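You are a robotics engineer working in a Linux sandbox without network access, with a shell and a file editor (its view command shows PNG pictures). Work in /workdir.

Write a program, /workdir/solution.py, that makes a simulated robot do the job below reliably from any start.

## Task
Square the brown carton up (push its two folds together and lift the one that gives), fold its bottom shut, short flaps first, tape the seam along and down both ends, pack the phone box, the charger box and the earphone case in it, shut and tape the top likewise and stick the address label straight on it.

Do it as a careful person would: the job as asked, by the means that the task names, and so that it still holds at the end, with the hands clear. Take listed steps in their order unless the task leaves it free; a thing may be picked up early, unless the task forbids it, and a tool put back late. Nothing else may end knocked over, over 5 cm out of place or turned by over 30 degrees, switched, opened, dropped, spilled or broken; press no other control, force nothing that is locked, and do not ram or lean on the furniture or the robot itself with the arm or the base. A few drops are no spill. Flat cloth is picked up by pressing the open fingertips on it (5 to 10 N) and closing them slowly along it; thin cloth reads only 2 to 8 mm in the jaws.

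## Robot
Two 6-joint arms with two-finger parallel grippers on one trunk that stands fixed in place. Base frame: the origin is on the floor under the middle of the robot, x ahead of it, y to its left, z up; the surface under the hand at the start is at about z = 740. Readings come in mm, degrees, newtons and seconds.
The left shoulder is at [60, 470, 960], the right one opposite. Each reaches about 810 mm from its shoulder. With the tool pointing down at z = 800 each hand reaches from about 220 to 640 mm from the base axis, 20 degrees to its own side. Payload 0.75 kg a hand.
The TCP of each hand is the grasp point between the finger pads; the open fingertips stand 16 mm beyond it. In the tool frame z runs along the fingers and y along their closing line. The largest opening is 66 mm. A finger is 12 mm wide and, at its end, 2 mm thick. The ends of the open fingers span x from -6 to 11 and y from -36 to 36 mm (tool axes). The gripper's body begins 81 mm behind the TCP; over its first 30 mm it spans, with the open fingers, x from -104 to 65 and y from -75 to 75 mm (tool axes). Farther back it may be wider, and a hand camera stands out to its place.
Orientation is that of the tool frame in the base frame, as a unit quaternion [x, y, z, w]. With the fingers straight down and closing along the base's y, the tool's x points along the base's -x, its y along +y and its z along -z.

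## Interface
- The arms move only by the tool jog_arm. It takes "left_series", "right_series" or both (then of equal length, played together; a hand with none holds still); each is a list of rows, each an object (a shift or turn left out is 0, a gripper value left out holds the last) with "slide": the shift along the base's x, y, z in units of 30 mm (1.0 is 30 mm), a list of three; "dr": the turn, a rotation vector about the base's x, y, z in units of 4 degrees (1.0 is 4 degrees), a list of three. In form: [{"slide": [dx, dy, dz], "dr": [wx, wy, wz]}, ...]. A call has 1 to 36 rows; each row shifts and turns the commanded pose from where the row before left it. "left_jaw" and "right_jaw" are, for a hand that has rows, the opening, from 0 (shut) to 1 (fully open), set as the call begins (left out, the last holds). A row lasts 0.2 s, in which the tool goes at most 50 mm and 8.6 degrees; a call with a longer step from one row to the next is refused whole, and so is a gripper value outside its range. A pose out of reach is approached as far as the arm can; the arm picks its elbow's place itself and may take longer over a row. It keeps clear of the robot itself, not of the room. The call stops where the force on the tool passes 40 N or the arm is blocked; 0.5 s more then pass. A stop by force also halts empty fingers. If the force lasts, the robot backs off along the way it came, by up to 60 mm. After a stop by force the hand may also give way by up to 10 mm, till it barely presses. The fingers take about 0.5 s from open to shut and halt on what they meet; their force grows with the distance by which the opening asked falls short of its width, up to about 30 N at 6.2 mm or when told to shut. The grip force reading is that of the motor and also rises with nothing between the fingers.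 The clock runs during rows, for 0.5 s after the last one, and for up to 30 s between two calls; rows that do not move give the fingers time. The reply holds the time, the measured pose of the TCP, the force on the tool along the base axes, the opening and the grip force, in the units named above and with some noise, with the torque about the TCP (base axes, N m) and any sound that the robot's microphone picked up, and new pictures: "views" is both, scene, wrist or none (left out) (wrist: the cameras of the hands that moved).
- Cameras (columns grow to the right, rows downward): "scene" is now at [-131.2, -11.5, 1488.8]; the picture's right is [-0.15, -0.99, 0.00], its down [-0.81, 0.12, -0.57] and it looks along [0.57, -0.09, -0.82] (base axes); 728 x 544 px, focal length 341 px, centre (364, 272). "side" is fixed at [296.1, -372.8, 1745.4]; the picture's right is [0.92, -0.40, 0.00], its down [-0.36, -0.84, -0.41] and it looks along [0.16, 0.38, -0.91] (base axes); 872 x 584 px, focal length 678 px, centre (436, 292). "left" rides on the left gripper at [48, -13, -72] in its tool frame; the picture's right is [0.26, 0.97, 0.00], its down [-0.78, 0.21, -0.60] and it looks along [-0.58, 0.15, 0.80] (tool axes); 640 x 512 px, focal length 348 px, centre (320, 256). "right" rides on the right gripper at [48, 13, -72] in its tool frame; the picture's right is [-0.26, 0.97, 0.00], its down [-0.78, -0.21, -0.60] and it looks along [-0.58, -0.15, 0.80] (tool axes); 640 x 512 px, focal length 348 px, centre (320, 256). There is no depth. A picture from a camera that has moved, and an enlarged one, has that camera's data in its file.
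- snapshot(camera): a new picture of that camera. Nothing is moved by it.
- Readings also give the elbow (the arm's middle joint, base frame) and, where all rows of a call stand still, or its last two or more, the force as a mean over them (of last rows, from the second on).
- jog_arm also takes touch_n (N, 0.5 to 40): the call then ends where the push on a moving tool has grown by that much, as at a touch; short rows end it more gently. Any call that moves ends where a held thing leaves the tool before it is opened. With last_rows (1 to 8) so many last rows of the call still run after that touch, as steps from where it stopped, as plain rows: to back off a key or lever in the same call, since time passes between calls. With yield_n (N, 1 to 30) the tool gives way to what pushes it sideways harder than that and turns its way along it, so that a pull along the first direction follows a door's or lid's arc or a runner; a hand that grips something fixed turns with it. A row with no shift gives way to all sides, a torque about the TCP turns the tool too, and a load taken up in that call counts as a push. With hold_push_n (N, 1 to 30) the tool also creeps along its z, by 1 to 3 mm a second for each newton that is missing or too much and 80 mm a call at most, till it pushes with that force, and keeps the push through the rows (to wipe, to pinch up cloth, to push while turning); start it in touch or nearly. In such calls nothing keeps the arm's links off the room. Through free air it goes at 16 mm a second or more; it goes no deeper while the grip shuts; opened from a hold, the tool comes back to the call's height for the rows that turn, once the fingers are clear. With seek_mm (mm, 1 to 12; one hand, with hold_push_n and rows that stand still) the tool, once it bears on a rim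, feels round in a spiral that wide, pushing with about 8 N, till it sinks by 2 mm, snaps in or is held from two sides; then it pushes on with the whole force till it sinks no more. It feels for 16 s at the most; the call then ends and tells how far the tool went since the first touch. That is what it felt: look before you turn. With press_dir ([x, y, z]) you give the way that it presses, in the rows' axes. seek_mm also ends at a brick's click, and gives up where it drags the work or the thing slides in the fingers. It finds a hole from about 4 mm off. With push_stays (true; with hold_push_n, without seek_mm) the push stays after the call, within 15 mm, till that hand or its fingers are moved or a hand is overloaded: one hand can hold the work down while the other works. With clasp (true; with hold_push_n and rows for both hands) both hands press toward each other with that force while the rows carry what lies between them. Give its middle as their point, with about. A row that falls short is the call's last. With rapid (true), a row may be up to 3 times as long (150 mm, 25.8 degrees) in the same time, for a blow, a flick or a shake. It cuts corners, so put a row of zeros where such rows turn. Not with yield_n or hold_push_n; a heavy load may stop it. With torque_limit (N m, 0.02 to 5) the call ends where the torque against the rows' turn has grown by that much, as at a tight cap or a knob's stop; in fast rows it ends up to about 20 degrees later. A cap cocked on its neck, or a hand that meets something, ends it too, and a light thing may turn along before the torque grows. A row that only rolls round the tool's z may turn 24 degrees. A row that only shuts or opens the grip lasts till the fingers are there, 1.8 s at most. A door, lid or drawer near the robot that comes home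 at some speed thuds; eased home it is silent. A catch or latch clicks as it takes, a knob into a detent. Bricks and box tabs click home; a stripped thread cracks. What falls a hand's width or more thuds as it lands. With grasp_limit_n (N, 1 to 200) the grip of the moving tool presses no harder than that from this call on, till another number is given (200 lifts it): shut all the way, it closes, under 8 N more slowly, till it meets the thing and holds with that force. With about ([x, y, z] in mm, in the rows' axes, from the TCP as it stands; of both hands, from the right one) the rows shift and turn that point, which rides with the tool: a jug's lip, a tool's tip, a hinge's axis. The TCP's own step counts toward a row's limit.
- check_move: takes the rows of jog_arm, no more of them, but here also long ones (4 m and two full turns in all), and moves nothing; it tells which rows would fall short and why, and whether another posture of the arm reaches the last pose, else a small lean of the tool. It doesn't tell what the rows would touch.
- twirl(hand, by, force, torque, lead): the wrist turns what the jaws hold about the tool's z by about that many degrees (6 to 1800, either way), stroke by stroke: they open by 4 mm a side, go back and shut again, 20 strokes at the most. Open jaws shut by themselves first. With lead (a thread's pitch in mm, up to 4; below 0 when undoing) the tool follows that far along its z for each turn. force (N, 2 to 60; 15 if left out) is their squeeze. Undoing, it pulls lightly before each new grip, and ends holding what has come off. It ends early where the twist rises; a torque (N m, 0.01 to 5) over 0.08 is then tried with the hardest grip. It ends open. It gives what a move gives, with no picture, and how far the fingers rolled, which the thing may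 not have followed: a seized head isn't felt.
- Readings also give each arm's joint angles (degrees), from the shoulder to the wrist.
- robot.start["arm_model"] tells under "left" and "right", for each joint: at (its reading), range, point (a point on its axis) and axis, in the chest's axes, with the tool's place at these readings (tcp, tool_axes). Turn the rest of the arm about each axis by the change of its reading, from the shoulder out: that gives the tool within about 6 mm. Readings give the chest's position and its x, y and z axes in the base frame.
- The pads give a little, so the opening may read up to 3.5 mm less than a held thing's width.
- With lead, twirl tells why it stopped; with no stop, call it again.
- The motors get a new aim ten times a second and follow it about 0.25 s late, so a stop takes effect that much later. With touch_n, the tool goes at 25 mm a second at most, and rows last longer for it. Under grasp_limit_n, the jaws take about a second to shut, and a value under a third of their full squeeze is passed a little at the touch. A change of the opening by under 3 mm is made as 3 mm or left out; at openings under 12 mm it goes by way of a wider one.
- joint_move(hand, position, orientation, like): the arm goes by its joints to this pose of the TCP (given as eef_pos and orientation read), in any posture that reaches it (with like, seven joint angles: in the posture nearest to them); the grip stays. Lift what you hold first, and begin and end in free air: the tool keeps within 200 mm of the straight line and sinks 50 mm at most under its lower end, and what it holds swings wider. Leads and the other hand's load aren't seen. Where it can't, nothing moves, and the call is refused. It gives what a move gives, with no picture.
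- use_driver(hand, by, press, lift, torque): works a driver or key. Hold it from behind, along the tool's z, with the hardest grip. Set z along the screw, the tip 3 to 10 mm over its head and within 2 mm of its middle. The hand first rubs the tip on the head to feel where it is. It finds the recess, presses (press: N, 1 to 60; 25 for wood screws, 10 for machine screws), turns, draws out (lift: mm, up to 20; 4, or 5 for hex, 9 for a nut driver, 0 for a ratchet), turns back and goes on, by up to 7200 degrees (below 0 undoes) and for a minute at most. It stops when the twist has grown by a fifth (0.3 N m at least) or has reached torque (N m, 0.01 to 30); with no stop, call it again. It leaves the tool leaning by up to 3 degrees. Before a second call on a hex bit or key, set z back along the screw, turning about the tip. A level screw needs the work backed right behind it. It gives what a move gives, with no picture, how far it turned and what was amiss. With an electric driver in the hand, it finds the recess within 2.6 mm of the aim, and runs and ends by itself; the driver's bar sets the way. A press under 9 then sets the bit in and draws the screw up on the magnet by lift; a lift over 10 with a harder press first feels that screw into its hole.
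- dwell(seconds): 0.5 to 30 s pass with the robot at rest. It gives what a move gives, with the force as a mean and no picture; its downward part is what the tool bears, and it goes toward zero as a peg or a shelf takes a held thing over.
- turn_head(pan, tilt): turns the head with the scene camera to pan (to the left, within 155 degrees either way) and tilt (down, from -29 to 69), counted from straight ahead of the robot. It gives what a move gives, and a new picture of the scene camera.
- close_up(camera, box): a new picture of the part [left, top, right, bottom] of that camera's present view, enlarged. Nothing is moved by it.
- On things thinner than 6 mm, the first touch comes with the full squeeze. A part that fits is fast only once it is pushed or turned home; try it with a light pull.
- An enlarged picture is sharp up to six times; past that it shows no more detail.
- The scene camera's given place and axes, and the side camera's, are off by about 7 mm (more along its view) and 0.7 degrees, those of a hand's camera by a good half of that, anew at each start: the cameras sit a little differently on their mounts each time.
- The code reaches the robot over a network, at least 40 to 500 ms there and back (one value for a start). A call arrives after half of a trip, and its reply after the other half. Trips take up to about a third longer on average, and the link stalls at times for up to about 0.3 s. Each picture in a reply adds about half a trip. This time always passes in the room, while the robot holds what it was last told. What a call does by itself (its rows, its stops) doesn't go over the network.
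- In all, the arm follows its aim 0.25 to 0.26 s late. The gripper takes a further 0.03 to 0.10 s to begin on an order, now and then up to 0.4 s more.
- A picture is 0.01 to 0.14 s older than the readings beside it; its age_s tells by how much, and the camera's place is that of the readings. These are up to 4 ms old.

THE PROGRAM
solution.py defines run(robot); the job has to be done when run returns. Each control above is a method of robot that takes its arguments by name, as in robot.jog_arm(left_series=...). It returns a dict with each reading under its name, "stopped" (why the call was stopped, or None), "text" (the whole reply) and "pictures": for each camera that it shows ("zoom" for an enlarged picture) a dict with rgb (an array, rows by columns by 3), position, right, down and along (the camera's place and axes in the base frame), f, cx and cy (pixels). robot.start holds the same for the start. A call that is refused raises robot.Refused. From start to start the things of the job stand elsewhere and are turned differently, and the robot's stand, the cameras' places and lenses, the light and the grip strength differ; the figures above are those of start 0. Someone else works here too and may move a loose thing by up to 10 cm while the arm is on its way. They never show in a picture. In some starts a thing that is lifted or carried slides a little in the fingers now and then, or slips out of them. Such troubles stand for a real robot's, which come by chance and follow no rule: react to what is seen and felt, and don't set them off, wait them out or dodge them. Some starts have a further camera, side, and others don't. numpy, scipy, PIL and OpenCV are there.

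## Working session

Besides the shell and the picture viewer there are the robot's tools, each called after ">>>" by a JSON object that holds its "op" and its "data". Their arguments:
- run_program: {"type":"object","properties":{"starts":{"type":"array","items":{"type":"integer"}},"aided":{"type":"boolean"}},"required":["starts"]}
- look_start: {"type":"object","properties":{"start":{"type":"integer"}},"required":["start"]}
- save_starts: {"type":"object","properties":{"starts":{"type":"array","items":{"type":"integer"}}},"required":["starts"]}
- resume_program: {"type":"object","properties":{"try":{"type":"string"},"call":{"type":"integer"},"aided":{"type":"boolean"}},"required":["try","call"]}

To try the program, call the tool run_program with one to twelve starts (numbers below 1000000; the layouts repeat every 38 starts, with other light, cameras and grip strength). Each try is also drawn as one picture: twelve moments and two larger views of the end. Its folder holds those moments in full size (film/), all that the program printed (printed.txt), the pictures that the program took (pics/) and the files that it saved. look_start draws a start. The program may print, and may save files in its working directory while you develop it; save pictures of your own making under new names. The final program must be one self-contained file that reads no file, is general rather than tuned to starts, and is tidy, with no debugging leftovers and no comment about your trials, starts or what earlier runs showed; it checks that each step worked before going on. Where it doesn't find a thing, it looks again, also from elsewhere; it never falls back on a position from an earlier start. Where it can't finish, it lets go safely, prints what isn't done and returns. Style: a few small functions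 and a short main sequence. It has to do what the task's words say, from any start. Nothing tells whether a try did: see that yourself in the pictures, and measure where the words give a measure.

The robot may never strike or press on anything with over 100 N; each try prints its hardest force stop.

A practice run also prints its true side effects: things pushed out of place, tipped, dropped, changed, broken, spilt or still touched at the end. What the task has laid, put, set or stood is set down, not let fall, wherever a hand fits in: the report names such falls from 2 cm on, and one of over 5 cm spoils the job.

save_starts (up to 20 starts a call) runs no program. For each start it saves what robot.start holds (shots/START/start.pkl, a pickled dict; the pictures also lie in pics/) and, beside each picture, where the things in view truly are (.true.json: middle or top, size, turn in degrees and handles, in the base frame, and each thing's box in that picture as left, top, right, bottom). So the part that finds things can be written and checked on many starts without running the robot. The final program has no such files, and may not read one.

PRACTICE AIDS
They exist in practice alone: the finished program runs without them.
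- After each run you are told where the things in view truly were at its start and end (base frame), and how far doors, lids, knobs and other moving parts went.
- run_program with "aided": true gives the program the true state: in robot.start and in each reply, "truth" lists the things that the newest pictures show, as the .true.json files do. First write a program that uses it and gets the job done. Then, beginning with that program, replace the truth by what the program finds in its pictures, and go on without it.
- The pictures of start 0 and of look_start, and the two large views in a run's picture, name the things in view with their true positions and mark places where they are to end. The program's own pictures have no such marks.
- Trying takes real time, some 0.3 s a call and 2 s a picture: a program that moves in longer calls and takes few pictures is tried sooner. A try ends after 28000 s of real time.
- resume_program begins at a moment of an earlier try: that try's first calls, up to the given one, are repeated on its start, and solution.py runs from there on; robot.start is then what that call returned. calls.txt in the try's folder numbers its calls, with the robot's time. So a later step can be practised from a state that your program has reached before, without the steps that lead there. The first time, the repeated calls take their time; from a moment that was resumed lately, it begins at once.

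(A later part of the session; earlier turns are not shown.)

```bash
cd /workdir && cat src/core.py
```

```text
"""Squares a flat carton up, tapes its bottom, packs it, tapes its top and labels it."""
import math
from collections import namedtuple
from functools import cache, cached_property, lru_cache
from itertools import combinations, islice, product

import cv2
import numpy as np
from scipy.spatial.transform import Rotation

X, Y, Z = np.eye(3)
ZERO = np.zeros(3)
TABLE = 740.0


class Trouble(Exception):
    """A step did not work out."""


# ---------------------------------------------------------------- geometry

# A place, an orientation, and the force that the hand is to exert there.
Pose = namedtuple('Pose', 'p R force', defaults=(ZERO,))
# A block on the table: the middle of its base, the way of its length, and its length, width and height.
Thing = namedtuple('Thing', 'centre along size')


def vec(*values):
    return np.array(values, float)


def norm(v):
    return math.hypot(*v)


def cross(a, b):
    return vec(a[1] * b[2] - a[2] * b[1], a[2] * b[0] - a[0] * b[2], a[0] * b[1] - a[1] * b[0])


def unit(v):
    return np.asarray(v, float) / norm(v)


def sin(degrees):
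    return math.sin(math.radians(degrees))


def cos(degrees):
    return math.cos(math.radians(degrees))


def wrap(degrees, period=360):
    return (degrees + period / 2) % period - period / 2


def level(yaw):
    """The horizontal direction with this yaw."""
    return vec(cos(yaw), sin(yaw), 0)


def compass(count):
    """Horizontal directions all round."""
    angles = (np.arange(count) + 0.5) * 2 * math.pi / count
    return np.c_[np.cos(angles), np.sin(angles), 0 * angles]


def yaw_of(v):
    return math.degrees(math.atan2(v[1], v[0]))


def at_height(p, z):
    return vec(p[0], p[1], z)


def rotation(degrees):
    return cv2.Rodrigues(np.radians(degrees))[0]


def turn(axis, degrees):
    return rotation(unit(axis) * degrees)


def turn_between(a, b):
    """Rotation vector in degrees that takes orientation a to b."""
    return np.degrees(Rotation.from_matrix(b @ a.T).as_rotvec())


def frame(z, x=None, y=None):
    """The orientation with this z axis whose x or y axis is nearest to the one given."""
    z = unit(z)
    x = unit(cross(cross(z, x) if y is None else y, z))
    return np.c_[x, cross(z, x), z]


def blend(a, b, s):
    return Pose(a.p + s * (b.p - a.p), rotation(turn_between(a.R, b.R) * s) @ a.R, a.force + s * (b.force - a.force))


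def shifted(pose, shift, force=ZERO):
    return Pose(pose.p + shift, pose.R, force)


def distances(points, thing):
    """How far points are from a thing."""
    local = (points - thing.centre) @ np.c_[thing.along, cross(Z, thing.along), Z]
    beyond = np.c_[np.abs(local[:, :2]) - np.divide(thing.size[:2], 2), local[:, 2] - thing.size[2]]
    return np.linalg.norm(np.maximum(beyond, 0), axis=1) + np.minimum(beyond.max(1), 0)


# ---------------------------------------------------------------- arms

SHOULDER = vec(60, -470, 960)       # of the right arm; the left one is its mirror image
UPPER_ARM, FOREARM, HAND, ELBOW_SET = 305.9, 300.0, 200.0, 11.31
JOINT_LOW = vec(-173, -102, 28, -176, 4, -176)      # the wrist is never taken through its stretched posture
JOINT_HIGH = vec(173, 68, 176, 176, 124, 176)
STIFFNESS = vec(1.5, 3.8, 3.4, 0.9, 1.8, 0.17) * 1000       # N mm per degree
FRICTION = vec(0.1, 0.62, 0.45, 0.2, 0.26, 0.2)             # degrees by which a moving joint trails
SAG = 7.6                                                   # N of its own weight that the arm does not make up for
FINGERTIPS = Pose(vec(0, 0, 16), np.eye(3))
# Balls that make up a hand without its fingers: x, y, z in the tool frame, and radius.
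HAND_BALLS = np.array([(0, -60, -96, 16), (0, 60, -96, 16), (0, -25, -100, 22), (0, 25, -100, 22), (46, 0, -78, 22),
                       (-55, 0, -102, 22), (-102, 0, -112, 26), (0, 0, -145, 36), (0, 0, -200, 34)], float)


class Arm:
    """Kinematics of one arm, and the aims that make its soft joints follow a path and press as asked.

    Poses are those of the working frame: the fingertips, or the part of a held thing that does the work.
    """

    def __init__(self, name):
        self.name = name
        self.side = 1 if name == 'left' else -1
        self.mirror = np.diag([1.0, -self.side, 1.0])
        self.camera = Camera(name, self)
        self.work = FINGERTIPS
        self.load = 0.0
        self.force = ZERO
        self.offsets = np.zeros(6)      # true joint angles less their readings
        self.way = np.zeros(6)
        self.leads = np.array([-FRICTION, FRICTION])
        self.joints = self.goal = self.aim = self.width = None

    def tcp(self, q):
        upper, fore = 90 - q[1] - ELBOW_SET, 90 - q[1] - q[2]
        wrist = (level(q[0]) * (UPPER_ARM * cos(upper) + FOREARM * cos(fore))
                 + Z * (UPPER_ARM * sin(upper) + FOREARM * sin(fore)))
        T = rotation(Z * q[0]) @ rotation(Y * -fore) @ rotation(X * q[3]) @ rotation(Y * q[4]) @ rotation(X * q[5])
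        R = np.c_[-T[:, 2], T[:, 1], T[:, 0]]
        return Pose(self.mirror @ (SHOULDER + wrist + HAND * R[:, 2]), self.mirror @ R @ self.mirror)

    def pose_at(self, q):
        p, R, _ = self.tcp(q)
        return Pose(p + R @ self.work.p, R @ self.work.R)

    @property
    def pose(self):
        """Where the working frame is."""
        return self.pose_at(self.joints)

    @property
    def target(self):
        """Where the working frame was last sent."""
        return self.pose_at(self.goal)._replace(force=self.force)

    @property
    def busy(self):
        """Whether the hand holds something, or holds it down."""
        return bool(self.load) or self.force.any()

    def hold(self, pose, weight):
        """Makes the frame of a held thing, which is at this pose, the working frame."""
        p, R, _ = self.tcp(self.joints)
        self.work, self.load = Pose(R.T @ (pose.p - p), R.T @ pose.R), weight

    def posture(self, pose):
        """The joint angles that put the working frame at this pose; None if there are none."""
        R = pose.R @ self.work.R.T
        wrist = self.mirror @ (pose.p - R @ self.work.p - HAND * R[:, 2]) - SHOULDER
        span, out = norm(wrist), norm(wrist[:2])
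        if not 60 < span < UPPER_ARM + FOREARM:
            return None
        upper = math.atan2(wrist[2], out) + math.acos((UPPER_ARM ** 2 + span ** 2 - FOREARM ** 2) / (2 * UPPER_ARM * span))
        fore = math.degrees(math.atan2(wrist[2] - UPPER_ARM * math.sin(upper), out - UPPER_ARM * math.cos(upper)))
        q1, q2 = yaw_of(wrist), 90 - math.degrees(upper) - ELBOW_SET
        R = self.mirror @ R @ self.mirror
        T = rotation(Y * fore) @ rotation(Z * -q1) @ np.c_[R[:, 2], R[:, 1], -R[:, 0]]
        q = vec(q1, q2, 90 - fore - q2, yaw_of((-T[2, 0], T[1, 0])), math.degrees(math.acos(np.clip(T[0, 0], -1, 1))),
                yaw_of((T[0, 2], T[0, 1])))
        return q if np.all(q - self.offsets > JOINT_LOW) and np.all(q - self.offsets < JOINT_HIGH) else None

    def solve(self, pose, near=None):
        q = self.posture(pose)
        if q is None or near is not None and np.abs(q - near).max() > 50:
            raise Trouble(f'the {self.name} hand cannot reach {np.round(pose.p)}')
        return q

    def reaches(self, pose):
        """Whether the arm gets there with its elbow well bent and its wrist off its limits."""
        q = self.posture(pose)
        return q is not None and q[2] > 48 and q[4] > 13 and np.abs(q[[3, 5]]).max() < 162

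    def homeward(self, point):
        """The horizontal direction from a point to the shoulder."""
        return unit(at_height(self.mirror @ SHOULDER - point, 0))

    def raised(self, pose, height):
        """A pose this far above another, tipped toward the shoulder if it can't be reached otherwise."""
        axis = cross(Z, self.homeward(pose.p))
        poses = [Pose(pose.p + height * Z, turn(axis, lean) @ pose.R) for lean in range(0, 45, 4)]
        return next(filter(self.reaches, poses), poses[0])

    def hand_balls(self, pose, opening):
        """The middles and radii of balls that make up the hand at this pose, with its fingers that far apart."""
        fingers = [(0, side * (opening / 2 + 0.1 * back), 16 - back, 3 + 0.17 * back) for side in (-1, 1) for back in (2, 25, 55)]
        balls = np.vstack([HAND_BALLS, fingers])
        return pose.p + (balls[:, :3] - self.work.p) @ self.work.R @ pose.R.T, balls[:, 3]

    def clearance(self, pose, things, opening):
        """The least room between the hand and things."""
        middles, radii = self.hand_balls(pose, opening)
        return min([(distances(middles, thing) - radii).min() for thing in things], default=math.inf)

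    def limbs(self):
        """The arm as it stands, in groups of balls (middles, radii) whose hulls hold it."""
        q, (middles, radii) = self.joints, self.hand_balls(self.pose, self.width)
        elbow = self.mirror @ (SHOULDER + UPPER_ARM * (level(q[0]) * sin(q[1] + ELBOW_SET) + Z * cos(q[1] + ELBOW_SET)))
        middles, radii = np.vstack([middles, elbow, self.mirror @ SHOULDER]), np.r_[radii + 4, 55, 55]
        return [(middles[group], radii[group]) for group in ([0, 1, 4, 7, 8], [5, 6, 7], [9, 11, 0, 2], [12, 14, 1, 3], [8, 15], [15, 16])]

    def levers(self, q, point):
        """Shift in mm, per radian of each joint, of a point fixed in the tool frame."""
        places = [self.tcp(q + 0.01 * step) for step in np.vstack([np.zeros(6), np.eye(6)])]
        places = np.array([p + R @ point for p, R, _ in places])
        return (places[1:] - places[0]) / math.radians(0.01)

    def lead_to(self, q, force):
        """The aim for the next row: ahead of q by what friction, weight and the wanted force take up."""
        step = q - self.goal
        self.way = np.clip(self.way + step / 0.08, -1, 1)
        self.goal, self.force = q, force
        torque = self.levers(q, vec(0, 0, -0.7 * HAND))[:, 2] * SAG
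        if self.load or force.any():
            torque += self.levers(q, self.work.p) @ force + self.levers(q, self.work.p / 2)[:, 2] * self.load
        return self.tcp(q - self.offsets + (self.leads * [1 - self.way, 1 + self.way]).sum(0) / 2 + torque / STIFFNESS)

    def learn(self):
        """Takes from what the joints are off by, in free air, how far ahead their aims have to be."""
        error = self.goal - self.joints
        self.leads = self.leads + error * np.array([self.way < -0.5, self.way > 0.5])
        self.leads = np.clip(self.leads, -3 * FRICTION - 0.5, 3 * FRICTION + 0.5)
        self.way = np.where(np.abs(error) > 0.1, np.sign(error), self.way)

    def set_offsets(self, offsets):
        self.joints, self.goal = self.joints + offsets - self.offsets, self.goal + offsets - self.offsets
        self.offsets = offsets

    def lag(self):
        """How far the working frame is short of where it was sent."""
        return self.target.p - self.pose.p


def row_count(a, b, mm, degrees):
    return max(1, math.ceil(max(norm(b.p - a.p) / mm, norm(turn_between(a.R, b.R)) / degrees,
                                norm(b.force - a.force) / 3) - 1e-6))


class Rig:
    """The robot, with moves along poses for one arm or both."""

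    def __init__(self, robot):
        self.robot = robot
        self.left, self.right = self.arms = Arm('left'), Arm('right')
        self.head = Camera('scene')
        self.heard = []
        self.scene = Scene()
        self.read(robot.start)
        for arm in self.arms:
            self.restart(arm)
            arm.aim = Pose(arm.aim.p + 8 * Z, frame(-Z, y=Y))

    def read(self, reply):
        for arm in self.arms:
            if arm.name + '_width' in reply:
                arm.joints = np.delete(vec(*reply[arm.name + '_joint angles']), 2) + arm.offsets
                arm.width = reply[arm.name + '_width']
        for line in reply['text'].split('\n'):
            if line.startswith('heard:'):
                self.heard += line[6:].replace(',', ' ').split()
        return reply

    def call(self, control, **arguments):
        try:
            return self.read(getattr(self.robot, control)(**arguments))
        except self.robot.Refused as refusal:
            raise Trouble(f'{control} was refused: {refusal}')

    @staticmethod
    def restart(arm):
        """After a stop the controller goes on from where the arm is."""
        arm.goal, arm.aim, arm.force = arm.joints, arm.tcp(arm.joints - arm.offsets), ZERO
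        arm.way = np.zeros(6)

    def move(self, paths, speed=25, jaws=None, rest=0, **options):
        """Takes the arms along their paths, {arm: pose or poses}, in step; speed is in mm a row."""
        paths = {arm: [path] if isinstance(path, Pose) else list(path) for arm, path in paths.items()}
        here = {arm: arm.target for arm in paths}
        tracks = {arm: [(arm.goal, arm.force)] for arm in paths}
        for i in range(max(map(len, paths.values()))):
            there = {arm: path[min(i, len(path) - 1)] for arm, path in paths.items()}
            rows = max(row_count(here[arm], there[arm], speed, min(6, 2 + speed / 5)) for arm in paths)
            for arm, track in tracks.items():
                for row in range(1, rows + 1):
                    pose = blend(here[arm], there[arm], row / rows)
                    track.append((arm.solve(pose, near=track[-1][0]), pose.force))
            here = there
        self.play({arm: track[1:] + track[-1:] * rest for arm, track in tracks.items()}, jaws, **options)

    def route(self, arm, pose, opening):
        """Joint angles, a row apart, on the lowest way to a pose that keeps the hand off the obstacles."""
        def room(q):
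            return arm.clearance(arm.pose_at(q), obstacles, opening)

        end, obstacles, routes = arm.solve(pose), self.scene.obstacles(), []
        for height in (0, 40, 80, 130, 190):
            try:
                stops = [arm.goal] + [arm.solve(arm.raised(arm.pose_at(q), height)) for q in (arm.goal, end) if height] + [end]
            except Trouble:
                break
            route = [a + (b - a) * s for a, b in zip(stops, stops[1:])
                     for s in np.linspace(0, 1, 2 + int(np.abs((b - a) / vec(4, 4, 4, 7, 7, 8)).max()))[1:]]
            routes.append((min(map(room, route)), route))
            if routes[-1][0] > min(25, room(arm.goal) - 2, room(end) - 2):
                break
        return max(routes, key=lambda route: route[0])[1]

    def swing(self, poses, jaws=None):
        """Takes the arms through free air to their poses, {arm: pose}."""
        routes = {arm: self.route(arm, pose, max(arm.width, (jaws or {}).get(arm, 0))) for arm, pose in poses.items()}
        rows = max(map(len, routes.values()))
        self.play({arm: [(route[min(row, len(route) - 1)], ZERO) for row in range(rows)] for arm, route in routes.items()}, jaws)

    def play(self, tracks, jaws=None, **options):
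        """Sends rows that lead the arms through their tracks of (joint angles, force)."""
        series = {arm: [] for arm in tracks}
        for steps in zip(*tracks.values()):
            aims = {arm: arm.lead_to(*step) for arm, step in zip(tracks, steps)}
            parts = max(row_count(arm.aim, aim, 48, 8.3) for arm, aim in aims.items())
            for arm, aim in aims.items():
                series[arm] += parts * [{'slide': list((aim.p - arm.aim.p) / 30 / parts),
                                         'dr': list(turn_between(arm.aim.R, aim.R) / 4 / parts)}]
                arm.aim = aim
        options.update({arm.name + '_jaw': float(np.clip(mm / 66, 0, 1)) for arm, mm in (jaws or {}).items()})
        for first in range(0, max(map(len, series.values())), 36):
            reply = self.call('jog_arm', **{arm.name + '_series': rows[first:first + 36]
                                            for arm, rows in series.items()}, **options)
            if reply['stopped'] or 'out of reach' in reply['text']:
                for arm in self.arms if reply['stopped'] else tracks:
                    self.restart(arm)
                raise Trouble(reply['stopped'] or 'an arm was in its own way or the other one\'s')

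    def settle(self, *arms, within=1.5):
        """Corrects what the arms, in free air, are off by."""
        for _ in range(3):
            off = [arm for arm in arms if norm(arm.lag()) > within]
            if not off:
                break
            for arm in off:
                arm.learn()
            self.play({arm: [(arm.goal, arm.force)] for arm in off})

    def reach(self, paths, **options):
        self.move(paths, **options)
        self.settle(*paths)

    def feel(self, ways, most=30):
        """Edges the arms on the way they came, {arm: direction}, until each is held up; tells whether all were."""
        trails = {arm: [arm.pose.p @ way] for arm, way in ways.items()}
        for _ in range(int(most / 3)):
            self.move({arm: shifted(arm.target, 3 * ways[arm], arm.force) for arm in trails})
            for arm, trail in list(trails.items()):
                trail.append(arm.pose.p @ ways[arm])
                if len(trail) > 2 and trail[-1] - trail[-3] < 2.2:
                    del trails[arm]
            if not trails:
                return True
        return False

    def grip(self, arm, opening, **options):
        """Sets the opening in mm and gives the fingers time."""
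        self.play({arm: [(arm.goal, arm.force)] * 4}, {arm: opening}, **options)

    def retire(self, *arms):
        """Takes the hands that are not busy up and aside, out of the head's view of the table."""
        homes = {arm: Pose(vec(280, 520 * arm.side, 1060), frame(-Z, x=-X)) for arm in arms or self.arms if not arm.busy}
        away = {arm: home for arm, home in homes.items() if norm(arm.target.p - home.p) > 5}
        if away:
            self.swing(away)

    def wait(self, seconds):
        parts = math.ceil(seconds / 30)
        for _ in range(parts):
            self.call('dwell', seconds=seconds / parts)


def leaning(toward, lean, x=None, y=None):
    """Fingers down, with the hand tipped toward this horizontal direction."""
    return frame(-Z * cos(lean) - toward * sin(lean), x=x, y=y)
```

```bash
cd /workdir; cat src/sight.py
```

```text
# ---------------------------------------------------------------- cameras

# The right hand's camera in its tool frame, and a block round one finger.
HAND_CAMERA = Pose(vec(48, 13, -72), frame(vec(-0.58, -0.15, 0.8), x=vec(-0.26, 0.97, 0)))
FINGER = np.array([(x * way, y, z) for way in (1, -1) for x, y, z in
                   ((8, -2, 18), (8, 5, 18), (16, 14, -8), (26, 42, -45), (26, -2, -45), (26, -2, -75), (26, 42, -75))], float)
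DIRECTIONS = np.arange(0, 180, 15)
# A picture with the camera that took it, the readings of the camera's arm, and the limbs of the others.
Shot = namedtuple('Shot', 'camera picture joints width limbs')


class Camera:
    """The head's camera or a hand's, and by how much it is off from where it is said to be."""

    def __init__(self, name, arm=None):
        self.name, self.arm = name, arm
        self.spread = vec(4, 4, 4, 0.4, 0.4, 0.4, 1.5, 0.5, 0.5, 3, 3, 3) if arm else vec(10, 10, 10, 0.7, 0.7, 0.7)
        self.errors = 0 * self.spread       # shift and turn on the mount, then the offsets of the arm's joints
        self.whole = None

    def shot(self, rig, picture):
        readings = (self.arm.joints - self.arm.offsets, self.arm.width) if self.arm else (None, None)
        return Shot(self, picture, *readings, [limb for arm in rig.arms if arm is not self.arm for limb in arm.limbs()])

    def pose(self, shot, errors):
        """Where the camera truly was for a shot."""
        p, R = vec(*shot.picture['position']), frame(shot.picture['along'], x=shot.picture['right'])
        if not self.arm:
            return Pose(p + errors[:3], rotation(errors[3:]) @ R)
        read, true = self.arm.tcp(shot.joints), self.arm.tcp(shot.joints + errors[6:])
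        return Pose(true.p + true.R @ (read.R.T @ (p - read.p) + errors[:3]), true.R @ rotation(errors[3:6]) @ read.R.T @ R)

    def aiming(self, place, point, roll=0.0):
        """The fingertips' pose that has this hand's camera at place, looking at point."""
        mirror = self.arm.mirror
        mount = mirror @ HAND_CAMERA.R @ np.diag([mirror[1, 1], 1, 1])
        R = frame(point - place, y=Z) @ turn(Z, roll) @ mount.T
        return Pose(place + R @ (FINGERTIPS.p - mirror @ HAND_CAMERA.p), R)


class View:
    """A picture, placed in the room."""

    def __init__(self, shot):
        self.shot, self.rgb, self.f = shot, shot.picture['rgb'], shot.picture['f']
        self.centre = vec(shot.picture['cx'], shot.picture['cy']) - 0.5
        self.p, self.R, _ = shot.camera.pose(shot, shot.camera.errors)
        self.blurred = {}

    def pixels(self, points):
        local = (points - self.p) @ self.R
        return local[..., :2] / np.maximum(local[..., 2:], 1) * self.f + self.centre

    def rays(self, pixels):
        """Unit directions, in the camera's axes, through these pixels."""
        rays = np.c_[(pixels - self.centre) / self.f, np.ones(len(pixels))]
        return rays / np.linalg.norm(rays, axis=1, keepdims=True)

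    @cached_property
    def free(self):
        """Where the robot is not in the picture."""
        free, arm = np.ones(self.rgb.shape[:2], np.uint8), self.shot.camera.arm
        hulls = [(middles + compass(10)[:, None] @ frame(middles[0] - self.p, x=self.R[:, 0]).T * radii[:, None]).reshape(-1, 3)
                 for middles, radii in self.shot.limbs]
        for side in (1, -1) if arm else ():
            p, R, _ = arm.tcp(self.shot.joints + arm.offsets)
            hulls.append(p + ((FINGER + Y * self.shot.width / 2) * (1, side, 1)) @ R.T)
        for corners in hulls:
            if ((corners - self.p) @ self.R[:, 2]).mean() > 0:
                cv2.fillConvexPoly(free, cv2.convexHull(np.int32(np.clip(self.pixels(corners), -2e4, 2e4))), 0)
        return free

    @cached_property
    def features(self):
        """Rays through marked spots, and what these spots look like."""
        grey = np.log(cv2.cvtColor(self.rgb, cv2.COLOR_RGB2GRAY) + np.float32(12))
        even = np.uint8(np.clip(128 + 110 * (grey - cv2.GaussianBlur(grey, (0, 0), 25)), 0, 255))
        spots, looks = cv2.SIFT_create(1200, contrastThreshold=0.02, enable_precise_upscale=True,
                                       ).detectAndCompute(even, cv2.erode(self.free, np.ones((9, 9))))
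        if len(spots) < 10:
            return np.zeros((0, 3)), np.zeros((0, 128))
        return self.rays(np.array([spot.pt for spot in spots])), np.sqrt(looks / looks.sum(1, keepdims=True))

    @cached_property
    def ridges(self):
        """For each of the directions, how clearly an edge runs that way through each pixel: from 0 to 1."""
        image = cv2.GaussianBlur(np.float32(self.rgb), (0, 0), 0.9)
        dx, dy = cv2.Sobel(image, -1, 1, 0), cv2.Sobel(image, -1, 0, 1)
        slopes = (cv2.filter2D(dy * cos(angle) - dx * sin(angle), -1, streak(angle, 5)) for angle in DIRECTIONS)
        strengths = np.array([cv2.transform(slope * slope, np.ones((1, 3))) for slope in slopes])
        usual = np.exp(cv2.GaussianBlur(np.log(strengths.mean(0) + 4), (0, 0), 14))
        crests = [strength >= cv2.dilate(strength, np.uint8(streak(angle + 90, 1) > 0.1)) for strength, angle in zip(strengths, DIRECTIONS)]
        return (crests & (strengths > 0.6 * strengths.max(0))) * self.free * strengths / (strengths + 7 * usual)

    def nearness(self, reach):
        """The ridges, spread over about this many pixels, less what is found by chance."""
        reach = max(1, round(reach))
        if reach not in self.blurred:
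            disc = cv2.getStructuringElement(cv2.MORPH_ELLIPSE, (reach // 2 * 2 + 1,) * 2)
            maps = [cv2.GaussianBlur(cv2.dilate(cv2.blur(ridge, (3, 3)) * 3 if reach > 2 else ridge, disc), (0, 0), reach / 2.5) for ridge in self.ridges]
            self.blurred[reach] = np.pad([near - cv2.blur(near, (8 * reach + 1,) * 2) for near in maps], ((0, 0), (1, 1), (1, 1))).astype(np.float16)
        return self.blurred[reach]

    def trace(self, points, ways):
        """The pixels of points on edges, and the unit directions in which these edges run there."""
        pixels = self.pixels(points)
        ways = self.pixels(points + ways) - pixels
        return pixels, ways / (np.linalg.norm(ways, axis=-1, keepdims=True) + 1e-9)

    def sample(self, maps, pixels, ways):
        """The values of a padded stack of maps, one for each direction."""
        which = np.rint(np.arctan2(ways[..., 1], ways[..., 0]) / math.pi * len(DIRECTIONS)).astype(int) % len(DIRECTIONS)
        column, row = (np.clip(pixels[..., i] + 1.5, 0, maps.shape[2 - i] - 1).astype(int) for i in (0, 1))
        return maps[which, row, column].astype(np.float32)

    def shows(self, points):
        pixels = np.rint(np.clip(self.pixels(points), -1, self.rgb.shape[1::-1])).astype(int) + 1
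        return np.pad(self.free, 1)[pixels[..., 1], pixels[..., 0]] > 0


def streak(angle, reach):
    """A kernel that averages along a line."""
    x, y = np.meshgrid(*[np.arange(-reach, reach + 1)] * 2)
    kernel = np.maximum(0, 1 - np.abs(y * cos(angle) - x * sin(angle))) * (np.hypot(x, y) < reach + 0.5)
    return np.float32(kernel / kernel.sum())


def look(rig, camera):
    """All that a camera sees."""
    camera.whole = camera.shot(rig, rig.call('snapshot', camera=camera.name)['pictures'][camera.name])
    return View(camera.whole)


def look_at(rig, camera, point, radius):
    """What a camera sees within about this radius of a point, enlarged."""
    whole = View(camera.whole) if camera.whole and not camera.arm else look(rig, camera)
    size = vec(*whole.rgb.shape[1::-1])
    half = np.clip(radius * whole.f / norm(point - whole.p) / size[0], 1 / 12, 1 / 2) * size
    if half[0] > 0.4 * size[0] and camera.arm:
        return whole
    middle = np.clip(whole.pixels(point), half, size - half)
    box = [int(round(value)) for value in (*(middle - half), *(middle + half))]
    return View(camera.shot(rig, rig.call('close_up', camera=camera.name, box=box)['pictures']['zoom']))


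# ---------------------------------------------------------------- calibration

def matches(a, b):
    """Pairs of rays with which two views see the same spots."""
    (rays_a, looks_a), (rays_b, looks_b) = a.features, b.features
    if not len(rays_a) or not len(rays_b) or norm(a.p - b.p) < 20:
        return np.zeros((0, 6))
    alike = looks_a @ looks_b.T
    partner, (second, best) = alike.argmax(1), np.partition(alike, -2, axis=1)[:, -2:].T
    sure = (alike.argmax(0)[partner] == np.arange(len(partner))) & (1 - best < 0.64 * (1 - second))
    pairs = np.c_[rays_a[sure], rays_b[partner[sure]]]
    pairs = pairs[np.abs(miss(b.p - a.p, pairs[:, :3] @ a.R.T, pairs[:, 3:] @ b.R.T)) < 12]
    if len(pairs) < 14:
        return pairs[:0]
    agree = cv2.findEssentialMat(pairs[:, :2] / pairs[:, 2:3], pairs[:, 3:5] / pairs[:, 5:], np.eye(3), cv2.RANSAC, 0.999, 0.003)[1]
    agree = np.zeros(len(pairs), bool) if agree is None else agree.ravel() > 0
    return pairs[agree] if agree.sum() > max(12, 0.4 * len(pairs)) else pairs[:0]


def miss(baseline, rays_a, rays_b):
    """By how many degrees pairs of rays from two places fail to meet."""
    scale = np.sqrt((np.cross(baseline, rays_a) ** 2 + np.cross(baseline, rays_b) ** 2).sum(-1) + 1e-6)
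    return np.degrees((baseline * np.cross(rays_a, rays_b)).sum(-1) / scale)


def fit(residuals, start, spread, scales):
    """Robust least squares, less tolerant with each scale, for values that lie within about spread of start.

    Gives the values, and how uncertain they still are.
    """
    values = start
    for scale in scales:
        now = residuals(values)
        slopes = np.array([residuals(values + step) - now for step in np.diag(spread * 1e-3)]) * 1e3
        weighted = slopes / (1 + (now / scale) ** 2) ** 2 / scale ** 2
        covariance = np.linalg.inv(weighted @ slopes.T + np.eye(len(start)))
        values = values - spread * (covariance @ (weighted @ now + (values - start) / spread))
    return values, spread * np.sqrt(np.diag(covariance))


def fit_cameras(cameras, views):
    """Finds the errors of cameras and joints that make the views agree; tells how uncertain the wrists still are, in degrees."""
    found = [(i, j, matches(views[i], views[j])[:120]) for i, j in combinations(range(len(views)), 2)]
    first, second = np.repeat([(i, j) for i, j, _ in found], [len(pairs) for _, _, pairs in found], axis=0).T
    pairs = np.vstack([pairs for _, _, pairs in found])
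    spread = np.concatenate([camera.spread for camera in cameras])

    def errors_in(values):
        return dict(zip(cameras, np.split(values, np.cumsum([len(camera.spread) for camera in cameras]))))

    def misses(values):
        errors = errors_in(values)
        poses = [view.shot.camera.pose(view.shot, errors[view.shot.camera]) for view in views]
        p, R = np.array([pose.p for pose in poses]), np.array([pose.R for pose in poses])
        return miss(p[second] - p[first], np.einsum('nij,nj->ni', R[first], pairs[:, :3]), np.einsum('nij,nj->ni', R[second], pairs[:, 3:]))

    values, doubt = fit(misses, 0 * spread, spread, (5, 4, 2, 1, 0.5, 0.3, 0.2, 0.15, 0.15))
    for camera, errors in errors_in(values).items():
        camera.errors = errors
        if camera.arm:
            camera.arm.set_offsets(errors[6:])
    return max(doubts[9:11].max() for camera, doubts in errors_in(doubt).items() if camera.arm)


def calibration_poses(arm):
    """Varied poses, high over the table, from which a hand's camera sees the printed things at the back."""
    draw = np.random.default_rng(0).uniform
    while True:
        place = vec(draw(250, 520), 140 * arm.side - 110 + draw(-190, 190), draw(940, 1120))
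        point = vec(draw(520, 700), 110 * arm.side - 70 + draw(-200, 200), 800)
        pose = arm.camera.aiming(place, point, draw(-150, 150))
        q = arm.posture(pose)
        if (q is not None and q[2] > 55 and q[4] > 22 and np.abs(q[[3, 5]]).max() < 135 and pose.p[0] < 520
                and arm.clearance(pose, [Thing(TABLE * Z, X, (2000, 2000, 100))], 66) > 45):
            yield pose


def calibrate(rig):
    """Learns from pictures how far the joints' readings and the cameras' places are off."""
    rig.retire()
    rig.head.whole = rig.head.shot(rig, rig.call('turn_head', pan=-11, tilt=52)['pictures']['scene'])
    views = [look_at(rig, rig.head, point, 290) for point in (vec(680, -260, 830), vec(640, 200, 810), vec(420, 60, TABLE))]
    poses = {arm: calibration_poses(arm) for arm in rig.arms}
    for count in (10, 8):
        for arm in rig.arms:
            for pose in sorted(islice(poses[arm], count), key=lambda pose: arm.solve(pose)[5]):
                rig.swing({arm: pose})
                views.append(look(rig, arm.camera))
            rig.retire(arm)
        doubt = fit_cameras([rig.head, rig.left.camera, rig.right.camera], views)
        if doubt < 0.15:
            return
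    raise Trouble('the cameras show too little to calibrate the arms')


def views_of(rig, point, radius):
    """Ever more views of a place: the head's with the free hands out of the way, a wider one, then these hands' own, too."""
    rig.retire()
    yield [look_at(rig, rig.head, point, radius)]
    views = [look_at(rig, rig.head, point, 1.3 * radius)]
    yield views
    for arm in sorted((arm for arm in rig.arms if not arm.busy), key=lambda arm: -arm.side * point[1]):
        place = point + arm.homeward(point) * max(170, norm(arm.mirror @ SHOULDER - point) - 470)
        rig.swing({arm: arm.camera.aiming(at_height(place, 1120), point)}, jaws={arm: 66})
        views = views + [look(rig, arm.camera)]
        rig.retire(arm)
        yield views
```

```bash
cd /workdir && cat src/find.py src/scene.py
```

```text
# ---------------------------------------------------------------- finding things by their edges

# Points on the edges of something, the ways these edges run, and the blocks (middle, axes, half sizes) that can hide them.
# A model makes such a shape from some values, the first of them x, y and yaw, and from the place of the eye.
Shape = namedtuple('Shape', 'points ways blocks')
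# A model's values, and how well its edges then agree with the pictures.
Match = namedtuple('Match', 'values score')


@cache
def block_edges(size, spacing):
    points, ways = [], []
    for axis, length in enumerate(size):
        count = round(length / spacing)
        for corner in {(a * size[axis - 2] / 2, b * size[axis - 1] / 2) for a in (-1, 1) for b in (-1, 1)}:
            points += [np.roll((length * ((i + 0.5) / count - 0.5), *corner), axis) for i in range(count)]
            ways += count * [np.eye(3)[axis]]
    return np.array(points), np.array(ways)


def block(middle, size, axes=np.eye(3), spacing=8):
    points, ways = block_edges(size, spacing)
    return Shape(middle + points @ axes.T, ways @ axes.T, [(middle, axes, np.divide(size, 2))])


def ring(middle, radius, count):
    return Shape(middle + compass(count) * radius, np.cross(Z, compass(count)), [])


def drum(middle, radius, width, eye, count):
    """The near face of a cylinder about z, the half of its far rim that shows, and its sides."""
    near, facing = Z * math.copysign(width / 2, eye[2] - middle[2]), turn(Z, yaw_of(eye - middle) - 90)
    rim = compass(count)[:count // 2] @ facing.T
    sides = [middle + facing[:, 0] * radius * side + near * part for side in (-1, 1) for part in np.linspace(-0.8, 0.8, 6)]
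    return joined(ring(middle + near, radius, count), Shape(middle - near + rim * radius, np.cross(Z, rim), []), Shape(sides, 12 * [Z], []))


def pebble(middle, size, eye):
    """The outline of a block with well rounded edges."""
    reach = compass(90) @ frame(middle - eye, x=vec(1, 0.1, 0)).T * np.divide(size, 2)
    rim = np.cbrt(reach) / (np.abs(reach) ** (4 / 3)).sum(1, keepdims=True) ** 0.25 * np.divide(size, 2)
    run = np.cumsum(np.linalg.norm(rim - np.roll(rim, 1, axis=0), axis=1))
    points = np.array([np.interp(np.linspace(0, run[-1], 41), run, column, period=run[-1]) for column in rim.T]).T
    return Shape(middle + (points[1:] + points[:-1]) / 2, np.diff(points, axis=0), [])


def joined(*shapes):
    return Shape(np.vstack([shape.points for shape in shapes]), np.vstack([shape.ways for shape in shapes]),
                 [solid for shape in shapes for solid in shape.blocks])


def placed(shape, p, R):
    return Shape(p + shape.points @ R.T, shape.ways @ R.T, [(p + R @ middle, R @ axes, half) for middle, axes, half in shape.blocks])


def on_table(make):
    """The model of a thing that stands on the table; make gives its shape from the eye's place and the further values."""
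    def model(values, eye):
        p, R = vec(*values[:2], TABLE), turn(Z, values[2])
        return placed(make((eye - p) @ R, *values[3:]), p, R)
    return model


def in_sight(view, shape):
    """Which points of a shape none of its own blocks hides."""
    clear = np.ones(len(shape.points), bool)
    for middle, axes, half in shape.blocks:
        starts, ends = (shape.points - middle) @ axes, (view.p - middle) @ axes
        crossings = (np.multiply.outer((-1, 1), np.maximum(half - 0.3, 0))[:, None] - starts) / (ends - starts + 1e-9)
        enter, leave = crossings.min(0).max(1), crossings.max(0).min(1)
        clear &= (leave <= np.maximum(enter, 0)) | (enter > 1)
    return np.flatnonzero(clear)


def agreement(views, model, values, tolerance, shifts=ZERO[None], most=1000):
    """How well the edges of a model, moved by each of the shifts, lie on those in the views."""
    total, count = 0.0, 0
    for view in views:
        shape = model(values, view.p)
        chosen = in_sight(view, shape)
        chosen = chosen[::1 + len(chosen) // most]
        near = view.nearness(tolerance * view.f / 100 / math.ceil(norm(shape.points.mean(0) - view.p) / 100))
        points = shape.points[chosen] + shifts[:, None]
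        total += view.sample(near, *view.trace(points, shape.ways[chosen])).sum(1)
        count += 0.3 * len(chosen) + 0.7 * view.shows(points).sum(1)
    return total / count


def scan(views, model, guess, reach, swing, step, keep=1):
    """The best few places, within reach in x and y and swing in yaw of a guess, on a grid with this step in mm."""
    shifts = np.array([(x, y, 0) for x in steps(reach[0], step) for y in steps(reach[1], step)])
    radius = np.linalg.norm(model(guess, views[0].p).points[:, :2] - guess[:2], axis=1).max()
    moves = [np.pad(vec(0, 0, yaw), (0, len(guess) - 3)) for yaw in steps(swing, math.degrees(1.3 * step / radius))]
    scores = np.array([agreement(views, model, guess + move, step, shifts, 100 if len(shifts) > 200 else 300) for move in moves])
    best = []
    for _ in range(keep):
        i, j = np.unravel_index(scores.argmax(), scores.shape)
        best.append(guess + moves[i] + np.pad(shifts[j], (0, len(guess) - 3)))
        scores[max(0, i - 2):i + 3, np.linalg.norm(shifts - shifts[j], axis=1) < 2.5 * step] = -1
    return best


def tune(views, model, values, index, options):
    """The values with one of them changed to the option that suits the views best."""
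    options = [np.where(np.arange(len(values)) == index, option, values) for option in options]
    return max(options, key=lambda option: agreement(views, model, option, 4)[0] - 1e-4 * abs(option - values)[index])


def steps(reach, step):
    return np.linspace(-reach, reach, 2 * math.ceil(reach / step) + 1)


def refine(views, model, values, spread, reaches=(4, 2.5, 1.5)):
    """Draws the edges of a model onto the nearest clear ones, within these reaches in mm."""
    for reach in reaches:
        pulls = []
        for view in views:
            shape = model(values, view.p)
            chosen = in_sight(view, shape)
            scale = view.f / norm(shape.points.mean(0) - view.p)
            pixels, ways = view.trace(shape.points[chosen], shape.ways[chosen])
            normals, offsets = ways[:, ::-1] * (-1, 1), steps(max(2, 1.5 * reach * scale), 0.5)
            clarity = view.sample(view.nearness(1), pixels + normals * offsets[:, None, None], ways)
            nearest = (clarity * np.exp(-(offsets[:, None] / offsets[-1]) ** 2)).argmax(0)
            weights = np.maximum(clarity[nearest, np.arange(len(chosen))], 0) * min(1, 1 / scale)
            pulls.append((view, chosen, pixels + normals * offsets[nearest, None], normals * weights[:, None]))

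        def residuals(values):
            return np.concatenate([((view.pixels(model(values, view.p).points[chosen]) - goals) * normals).sum(1)
                                   for view, chosen, goals, normals in pulls])

        values = fit(residuals, values, spread, (reach / 2, reach / 4))[0]
    return Match(values, np.mean([agreement(views, model, values, tolerance) for tolerance in (2, 5)]))


def locate(views, model, guesses, reach, swing, step=6, keep=2, spread=vec(10, 10, 5)):
    """The best match of a model within reach and swing of some guesses."""
    found = [values for guess in guesses for values in scan(views, model, guess, reach, swing, step, keep)]
    found = [scan(views, model, values, (step, step), min(swing, 5), 3)[0] for values in found]
    return max((refine(views, model, values, spread) for values in found), key=lambda match: match.score)


def plan_of(view, tint, x, y, height=0.0):
    """A weighted sum of log red, green and blue, on a level grid."""
    points = np.dstack(np.meshgrid(x, y, [TABLE + height], indexing='ij'))
    shade = np.log(view.rgb + np.float32(12)) @ np.float32(tint)
    return cv2.remap(shade, np.float32(view.pixels(points)), None, cv2.INTER_LINEAR, None, cv2.BORDER_REPLICATE)


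def contrasts(view, kind, middle, reach):
    """The places within reach of a middle, and by how much the colour of this kind of thing stands out at each."""
    x, y = (middle[i] + steps(reach[i] + 60, 4) for i in (0, 1))
    plan = plan_of(view, kind.tint, x, y, kind.height)
    contrast = cv2.GaussianBlur(plan, (0, 0), kind.radius / 8) - cv2.GaussianBlur(plan, (0, 0), kind.radius / 3)
    return np.dstack(np.meshgrid(x, y, indexing='ij'))[12:-12, 12:-12], contrast[12:-12, 12:-12]


def search(views, kind, guess, reach, swing):
    """The best match in outline and colour of a kind of thing, among the places that either points to."""
    def match_near(place):
        values, score = locate(views, kind.model, [vec(*place[:2], guess[2])], (45, 45), swing, 5)
        return Match(values, score * np.clip(max(contrasts(view, kind, values, (8, 8))[1].max() for view in views) / 0.12, 0, 1))

    places, contrast = contrasts(views[0], kind, guess, reach)
    peaks = contrast >= cv2.dilate(contrast, np.ones((15, 15)))
    places = [*places[peaks][np.argsort(-contrast[peaks])[:3]], *scan(views, kind.model, guess, reach, swing, 8, 3)]
    return max(map(match_near, places), key=lambda match: match.score)


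# ---------------------------------------------------------------- what the things look like

LONG, SHORT, WALL, FLAP, CARD = 220.0, 150.0, 96.0, 76.0, 3.3      # inner sizes of the carton, and its thickness
SIZES = {'phone box': (140, 58, 34), 'charger box': (75, 50, 34), 'earphone case': (58, 46, 24), 'label': (114, 76, 75)}
# The gun's frame: the origin in the roller, x from the handle to the roller, y to the blade's side.
GUN_HANDLE, GUN_HUB, GUN_HEIGHT = vec(-235, 32.6, 0), vec(-105.2, 59.7, 0), 29.0
UPRIGHT, SHUT = (0, 0, 0, 0), (90, 90, 90, 90)


def tube(skew, upper=UPRIGHT, lower=UPRIGHT):
    """The carton about its middle, skew degrees off square, with its flaps folded in by these angles from side x on."""
    a, b, parts = X * LONG / 2, level(90 + skew) * SHORT / 2, []
    for side, (middle, half) in enumerate(((a, b), (b, -a), (-a, -b), (-b, a))):
        along, outward, length, hinge = unit(half), cross(unit(half), Z), (SHORT, LONG)[side % 2], WALL / 2 - (3.7, 0)[side % 2]
        middle = middle + outward * CARD / 2
        parts.append(block(middle, (length, CARD, 2 * hinge), np.c_[along, outward, Z], 10))
        for up, angle in ((Z, upper[side]), (-Z, lower[side])):
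            way = up * cos(angle) - outward * sin(angle)
            parts.append(block(middle + up * hinge + way * FLAP / 2, (length - 5, CARD, FLAP), np.c_[along, cross(way, along), way], 10))
    return joined(*parts)


@lru_cache
def lying_tube(opening):
    """The carton on a long wall, its left fold toward x, with the middle of that wall where it is when the carton is flat."""
    return placed(tube(90 - opening), vec(SHORT / 2 * (1 - cos(opening)), 0, CARD + SHORT / 2 * sin(opening)), np.c_[X, Z, -Y])


def gun_shape(eye):
    return joined(drum(GUN_HUB, 54, 48, eye, 48), ring(GUN_HUB + 24 * Z, 38, 36), drum(ZERO, 12, 52, eye, 16),
                  block(GUN_HANDLE + 5 * X, (125, 22, 26), spacing=6))


# A model, and the thing's most telling patch: weights of log red, green and blue that mark it, its height and its radius.
Kind = namedtuple('Kind', 'model tint height radius')
KINDS = {
    'phone box': Kind(on_table(lambda eye: block(17 * Z, SIZES['phone box'], spacing=6)), (-0.2, 0.4, 0.6), 28, 45),
    'charger box': Kind(on_table(lambda eye: block(17 * Z, SIZES['charger box'], spacing=4)), (1, -0.5, -0.3), 12, 28),
    'earphone case': Kind(on_table(lambda eye: pebble(12 * Z, (59, 46.5, 26), eye)), (-0.7, 1, -0.3), 14, 24),
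    'label': Kind(on_table(lambda eye: block(75 * Z, (114, 76, 0), spacing=5)), (0.3, 0.3, 0.4), 75, 38),
    'tape gun': Kind(on_table(lambda eye: placed(gun_shape(eye - GUN_HEIGHT * Z + GUN_HUB), GUN_HEIGHT * Z - GUN_HUB, np.eye(3))), (-1, 0, 1), 54, 30),
}
LYING = on_table(lambda eye, opening=2: lying_tube(opening))
BOTTOM_UP = on_table(lambda eye, skew, *flaps: placed(tube(skew, flaps), Z * (FLAP + WALL / 2), np.eye(3)))
TOP_UP = on_table(lambda eye, skew, *flaps: placed(tube(skew, flaps, SHUT), Z * (CARD / 2 + WALL / 2), np.eye(3)))


def bare_wood(view):
    """The x at which the table begins, and the y at which the mat does."""
    x, y = np.arange(200, 400, 4), np.arange(130, 330, 4)
    edge = x[np.diff(np.percentile(plan_of(view, (1, 0, -1), x, np.arange(-400, 150, 8)), 35, axis=1)).argmax()] + 14
    return edge, y[np.diff(np.median(plan_of(view, (-1, 0, 1), edge + np.arange(20, 260, 6), y), axis=0)).argmax()] + 2
# ---------------------------------------------------------------- where things are

# A standing carton: the middle of its upper rim, at the height of the long flaps' hinges, the way of its seam,
# how far it is off square, and how far its upper flaps are folded in, from the side that the seam points to on.
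Box = namedtuple('Box', 'top along skew flaps', defaults=(0.0, UPRIGHT))
SURE = {'phone box': 0.33, 'charger box': 0.33, 'earphone case': 0.28, 'label': 0.33, 'tape gun': 0.3, 'held gun': 0.14, 'carton': 0.22}


class Scene:
    """Where the things of the job were last seen."""

    def __init__(self):
        self.edge = self.mat = self.carton = self.box = self.gun = self.label = None
        self.goods = {}

    @property
    def feeder(self):
        return [self.label, Thing(self.label.centre + 26 * self.label.along, self.label.along, (120, 122, 75))] if self.label else []

    def obstacles(self):
        gun = self.gun and Thing(at_height(self.gun.p + self.gun.R @ vec(-141, 51, 0), TABLE), self.gun.R[:, 0], (307, 125, 58))
        return [thing for thing in (self.carton, gun, *self.feeder, *self.goods.values()) if thing]

    def note(self, name, values):
        centre, along = vec(*values[:2], TABLE), level(values[2])
        if name == 'tape gun':
            self.gun = Pose(centre + GUN_HEIGHT * Z - turn(Z, values[2]) @ GUN_HUB, turn(Z, values[2]))
        elif name == 'label':
            self.label = Thing(centre, along, SIZES[name])
        else:
            self.goods[name] = Thing(centre, along, SIZES[name])

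    def note_box(self, box):
        rise, spread = FLAP * cos(min(map(abs, box.flaps))), -FLAP * sin(min(0, *box.flaps))
        self.box, self.carton = box, Thing(at_height(box.top, TABLE), box.along, (LONG + 8, SHORT + 8 + 2 * spread, box.top[2] - TABLE + rise + 2))


def make_sure(rig, name, point, radius, match_in):
    """Looks, if need be again and from elsewhere, till the views give a good match; gives its values."""
    for views in views_of(rig, point, radius):
        match = match_in(views)
        if match.score > SURE[name]:
            return match.values
    raise Trouble(f'the {name} is nowhere to be seen')


def find(rig, name, near=None):
    """Finds a good, the label or the tape gun: near a place, or wherever such a thing may lie."""
    middle, reach, swing = {'label': ((610, 110), (170, 200), 50), 'tape gun': ((520, -500), (170, 170), 50)}.get(name, ((450, 10), (220, 290), 90))
    if near is not None:
        middle, reach = near[:2], (125, 125)
    rig.scene.note(name, make_sure(rig, name, vec(*middle, TABLE + 30), max(reach) + 110,
                                   lambda views: search(views, KINDS[name], vec(*middle, 0), reach, swing)))


def confirm(rig, arm, name, centre, along):
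    """Looks from a hand at a thing that it is about to take; tells whether it is still there, and notes just where."""
    views = [look(rig, arm.camera)]
    match = locate(views, KINDS[name].model, [vec(*centre[:2], yaw_of(along))], (10, 10), 8, 4, 1)
    if match.score > 0.7 * SURE[name]:
        rig.scene.note(name, match.values)
    return match.score > 0.7 * SURE[name]


def find_flat(rig):
    values = make_sure(rig, 'carton', vec(430, -170, TABLE), 400, lambda views: locate(views, LYING, [vec(420, -180, 90)], (190, 210), 110, 10, 5))
    rig.scene.carton = Thing(vec(*values[:2], TABLE), level(values[2]), (LONG + SHORT, WALL + 2 * FLAP, 12))
    return rig.scene.carton


def find_tube(rig, flat):
    """The lying carton after it was squeezed: the middle of its lower wall, the way to its left fold, and how far it is open."""
    def match_in(views):
        guesses = [vec(*flat.centre[:2], yaw_of(flat.along), opening) for opening in (2, 30, 55, 70, 80, 90, 100)]
        return locate(views, LYING, guesses, (45, 70), 16, 8, 1, vec(10, 10, 5, 8))

    x, y, yaw, opening = make_sure(rig, 'carton', flat.centre + 60 * Z, 290, match_in)
    base = vec(x, y, TABLE) + level(yaw) * SHORT / 2
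    rig.scene.carton = Thing(base, level(yaw), (LONG + 8, WALL + 2 * FLAP, SHORT * sin(opening) + 8))
    return base, level(yaw), opening


def match_box(views, box, reach, swing, bend):
    """The best match of the standing carton, within reach, swing and the flaps' bend of how it is expected."""
    model, spread = BOTTOM_UP if box.top[2] > TABLE + WALL + FLAP / 2 else TOP_UP, vec(10, 10, 5, 5, 8, 8, 8, 8)
    values = locate(views, model, [vec(*box.top[:2], yaw_of(box.along), box.skew, *box.flaps)], (reach, reach), swing, 7, 2, spread).values
    for index in (3, 5, 7, 4, 6):
        options = values[3] + steps(12, 4) if index == 3 else np.clip(values[index] + steps(bend, 4), -45, 104)
        values = tune(views, model, values, index, options)
    return refine(views, model, values, spread)


def find_box(rig, box, reach=28, swing=12):
    """Finds the standing carton, which is expected as given."""
    def match_in(views):
        match = match_box(views, box, reach, swing, 32)
        return match if match.score > 0.3 else max(match, match_box(views, box, 120, 35, 80), key=lambda match: match.score)

    x, y, yaw, skew, *flaps = make_sure(rig, 'carton', box.top - 20 * Z, 190 + reach, match_in)
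    rig.scene.note_box(Box(vec(x, y, box.top[2]), level(yaw), skew, tuple(flaps)))
    return rig.scene.box


def survey(rig):
    rig.retire()
    rig.scene.edge, rig.scene.mat = bare_wood(look(rig, rig.head))
    for name in KINDS:
        find(rig, name)
    find_flat(rig)
```

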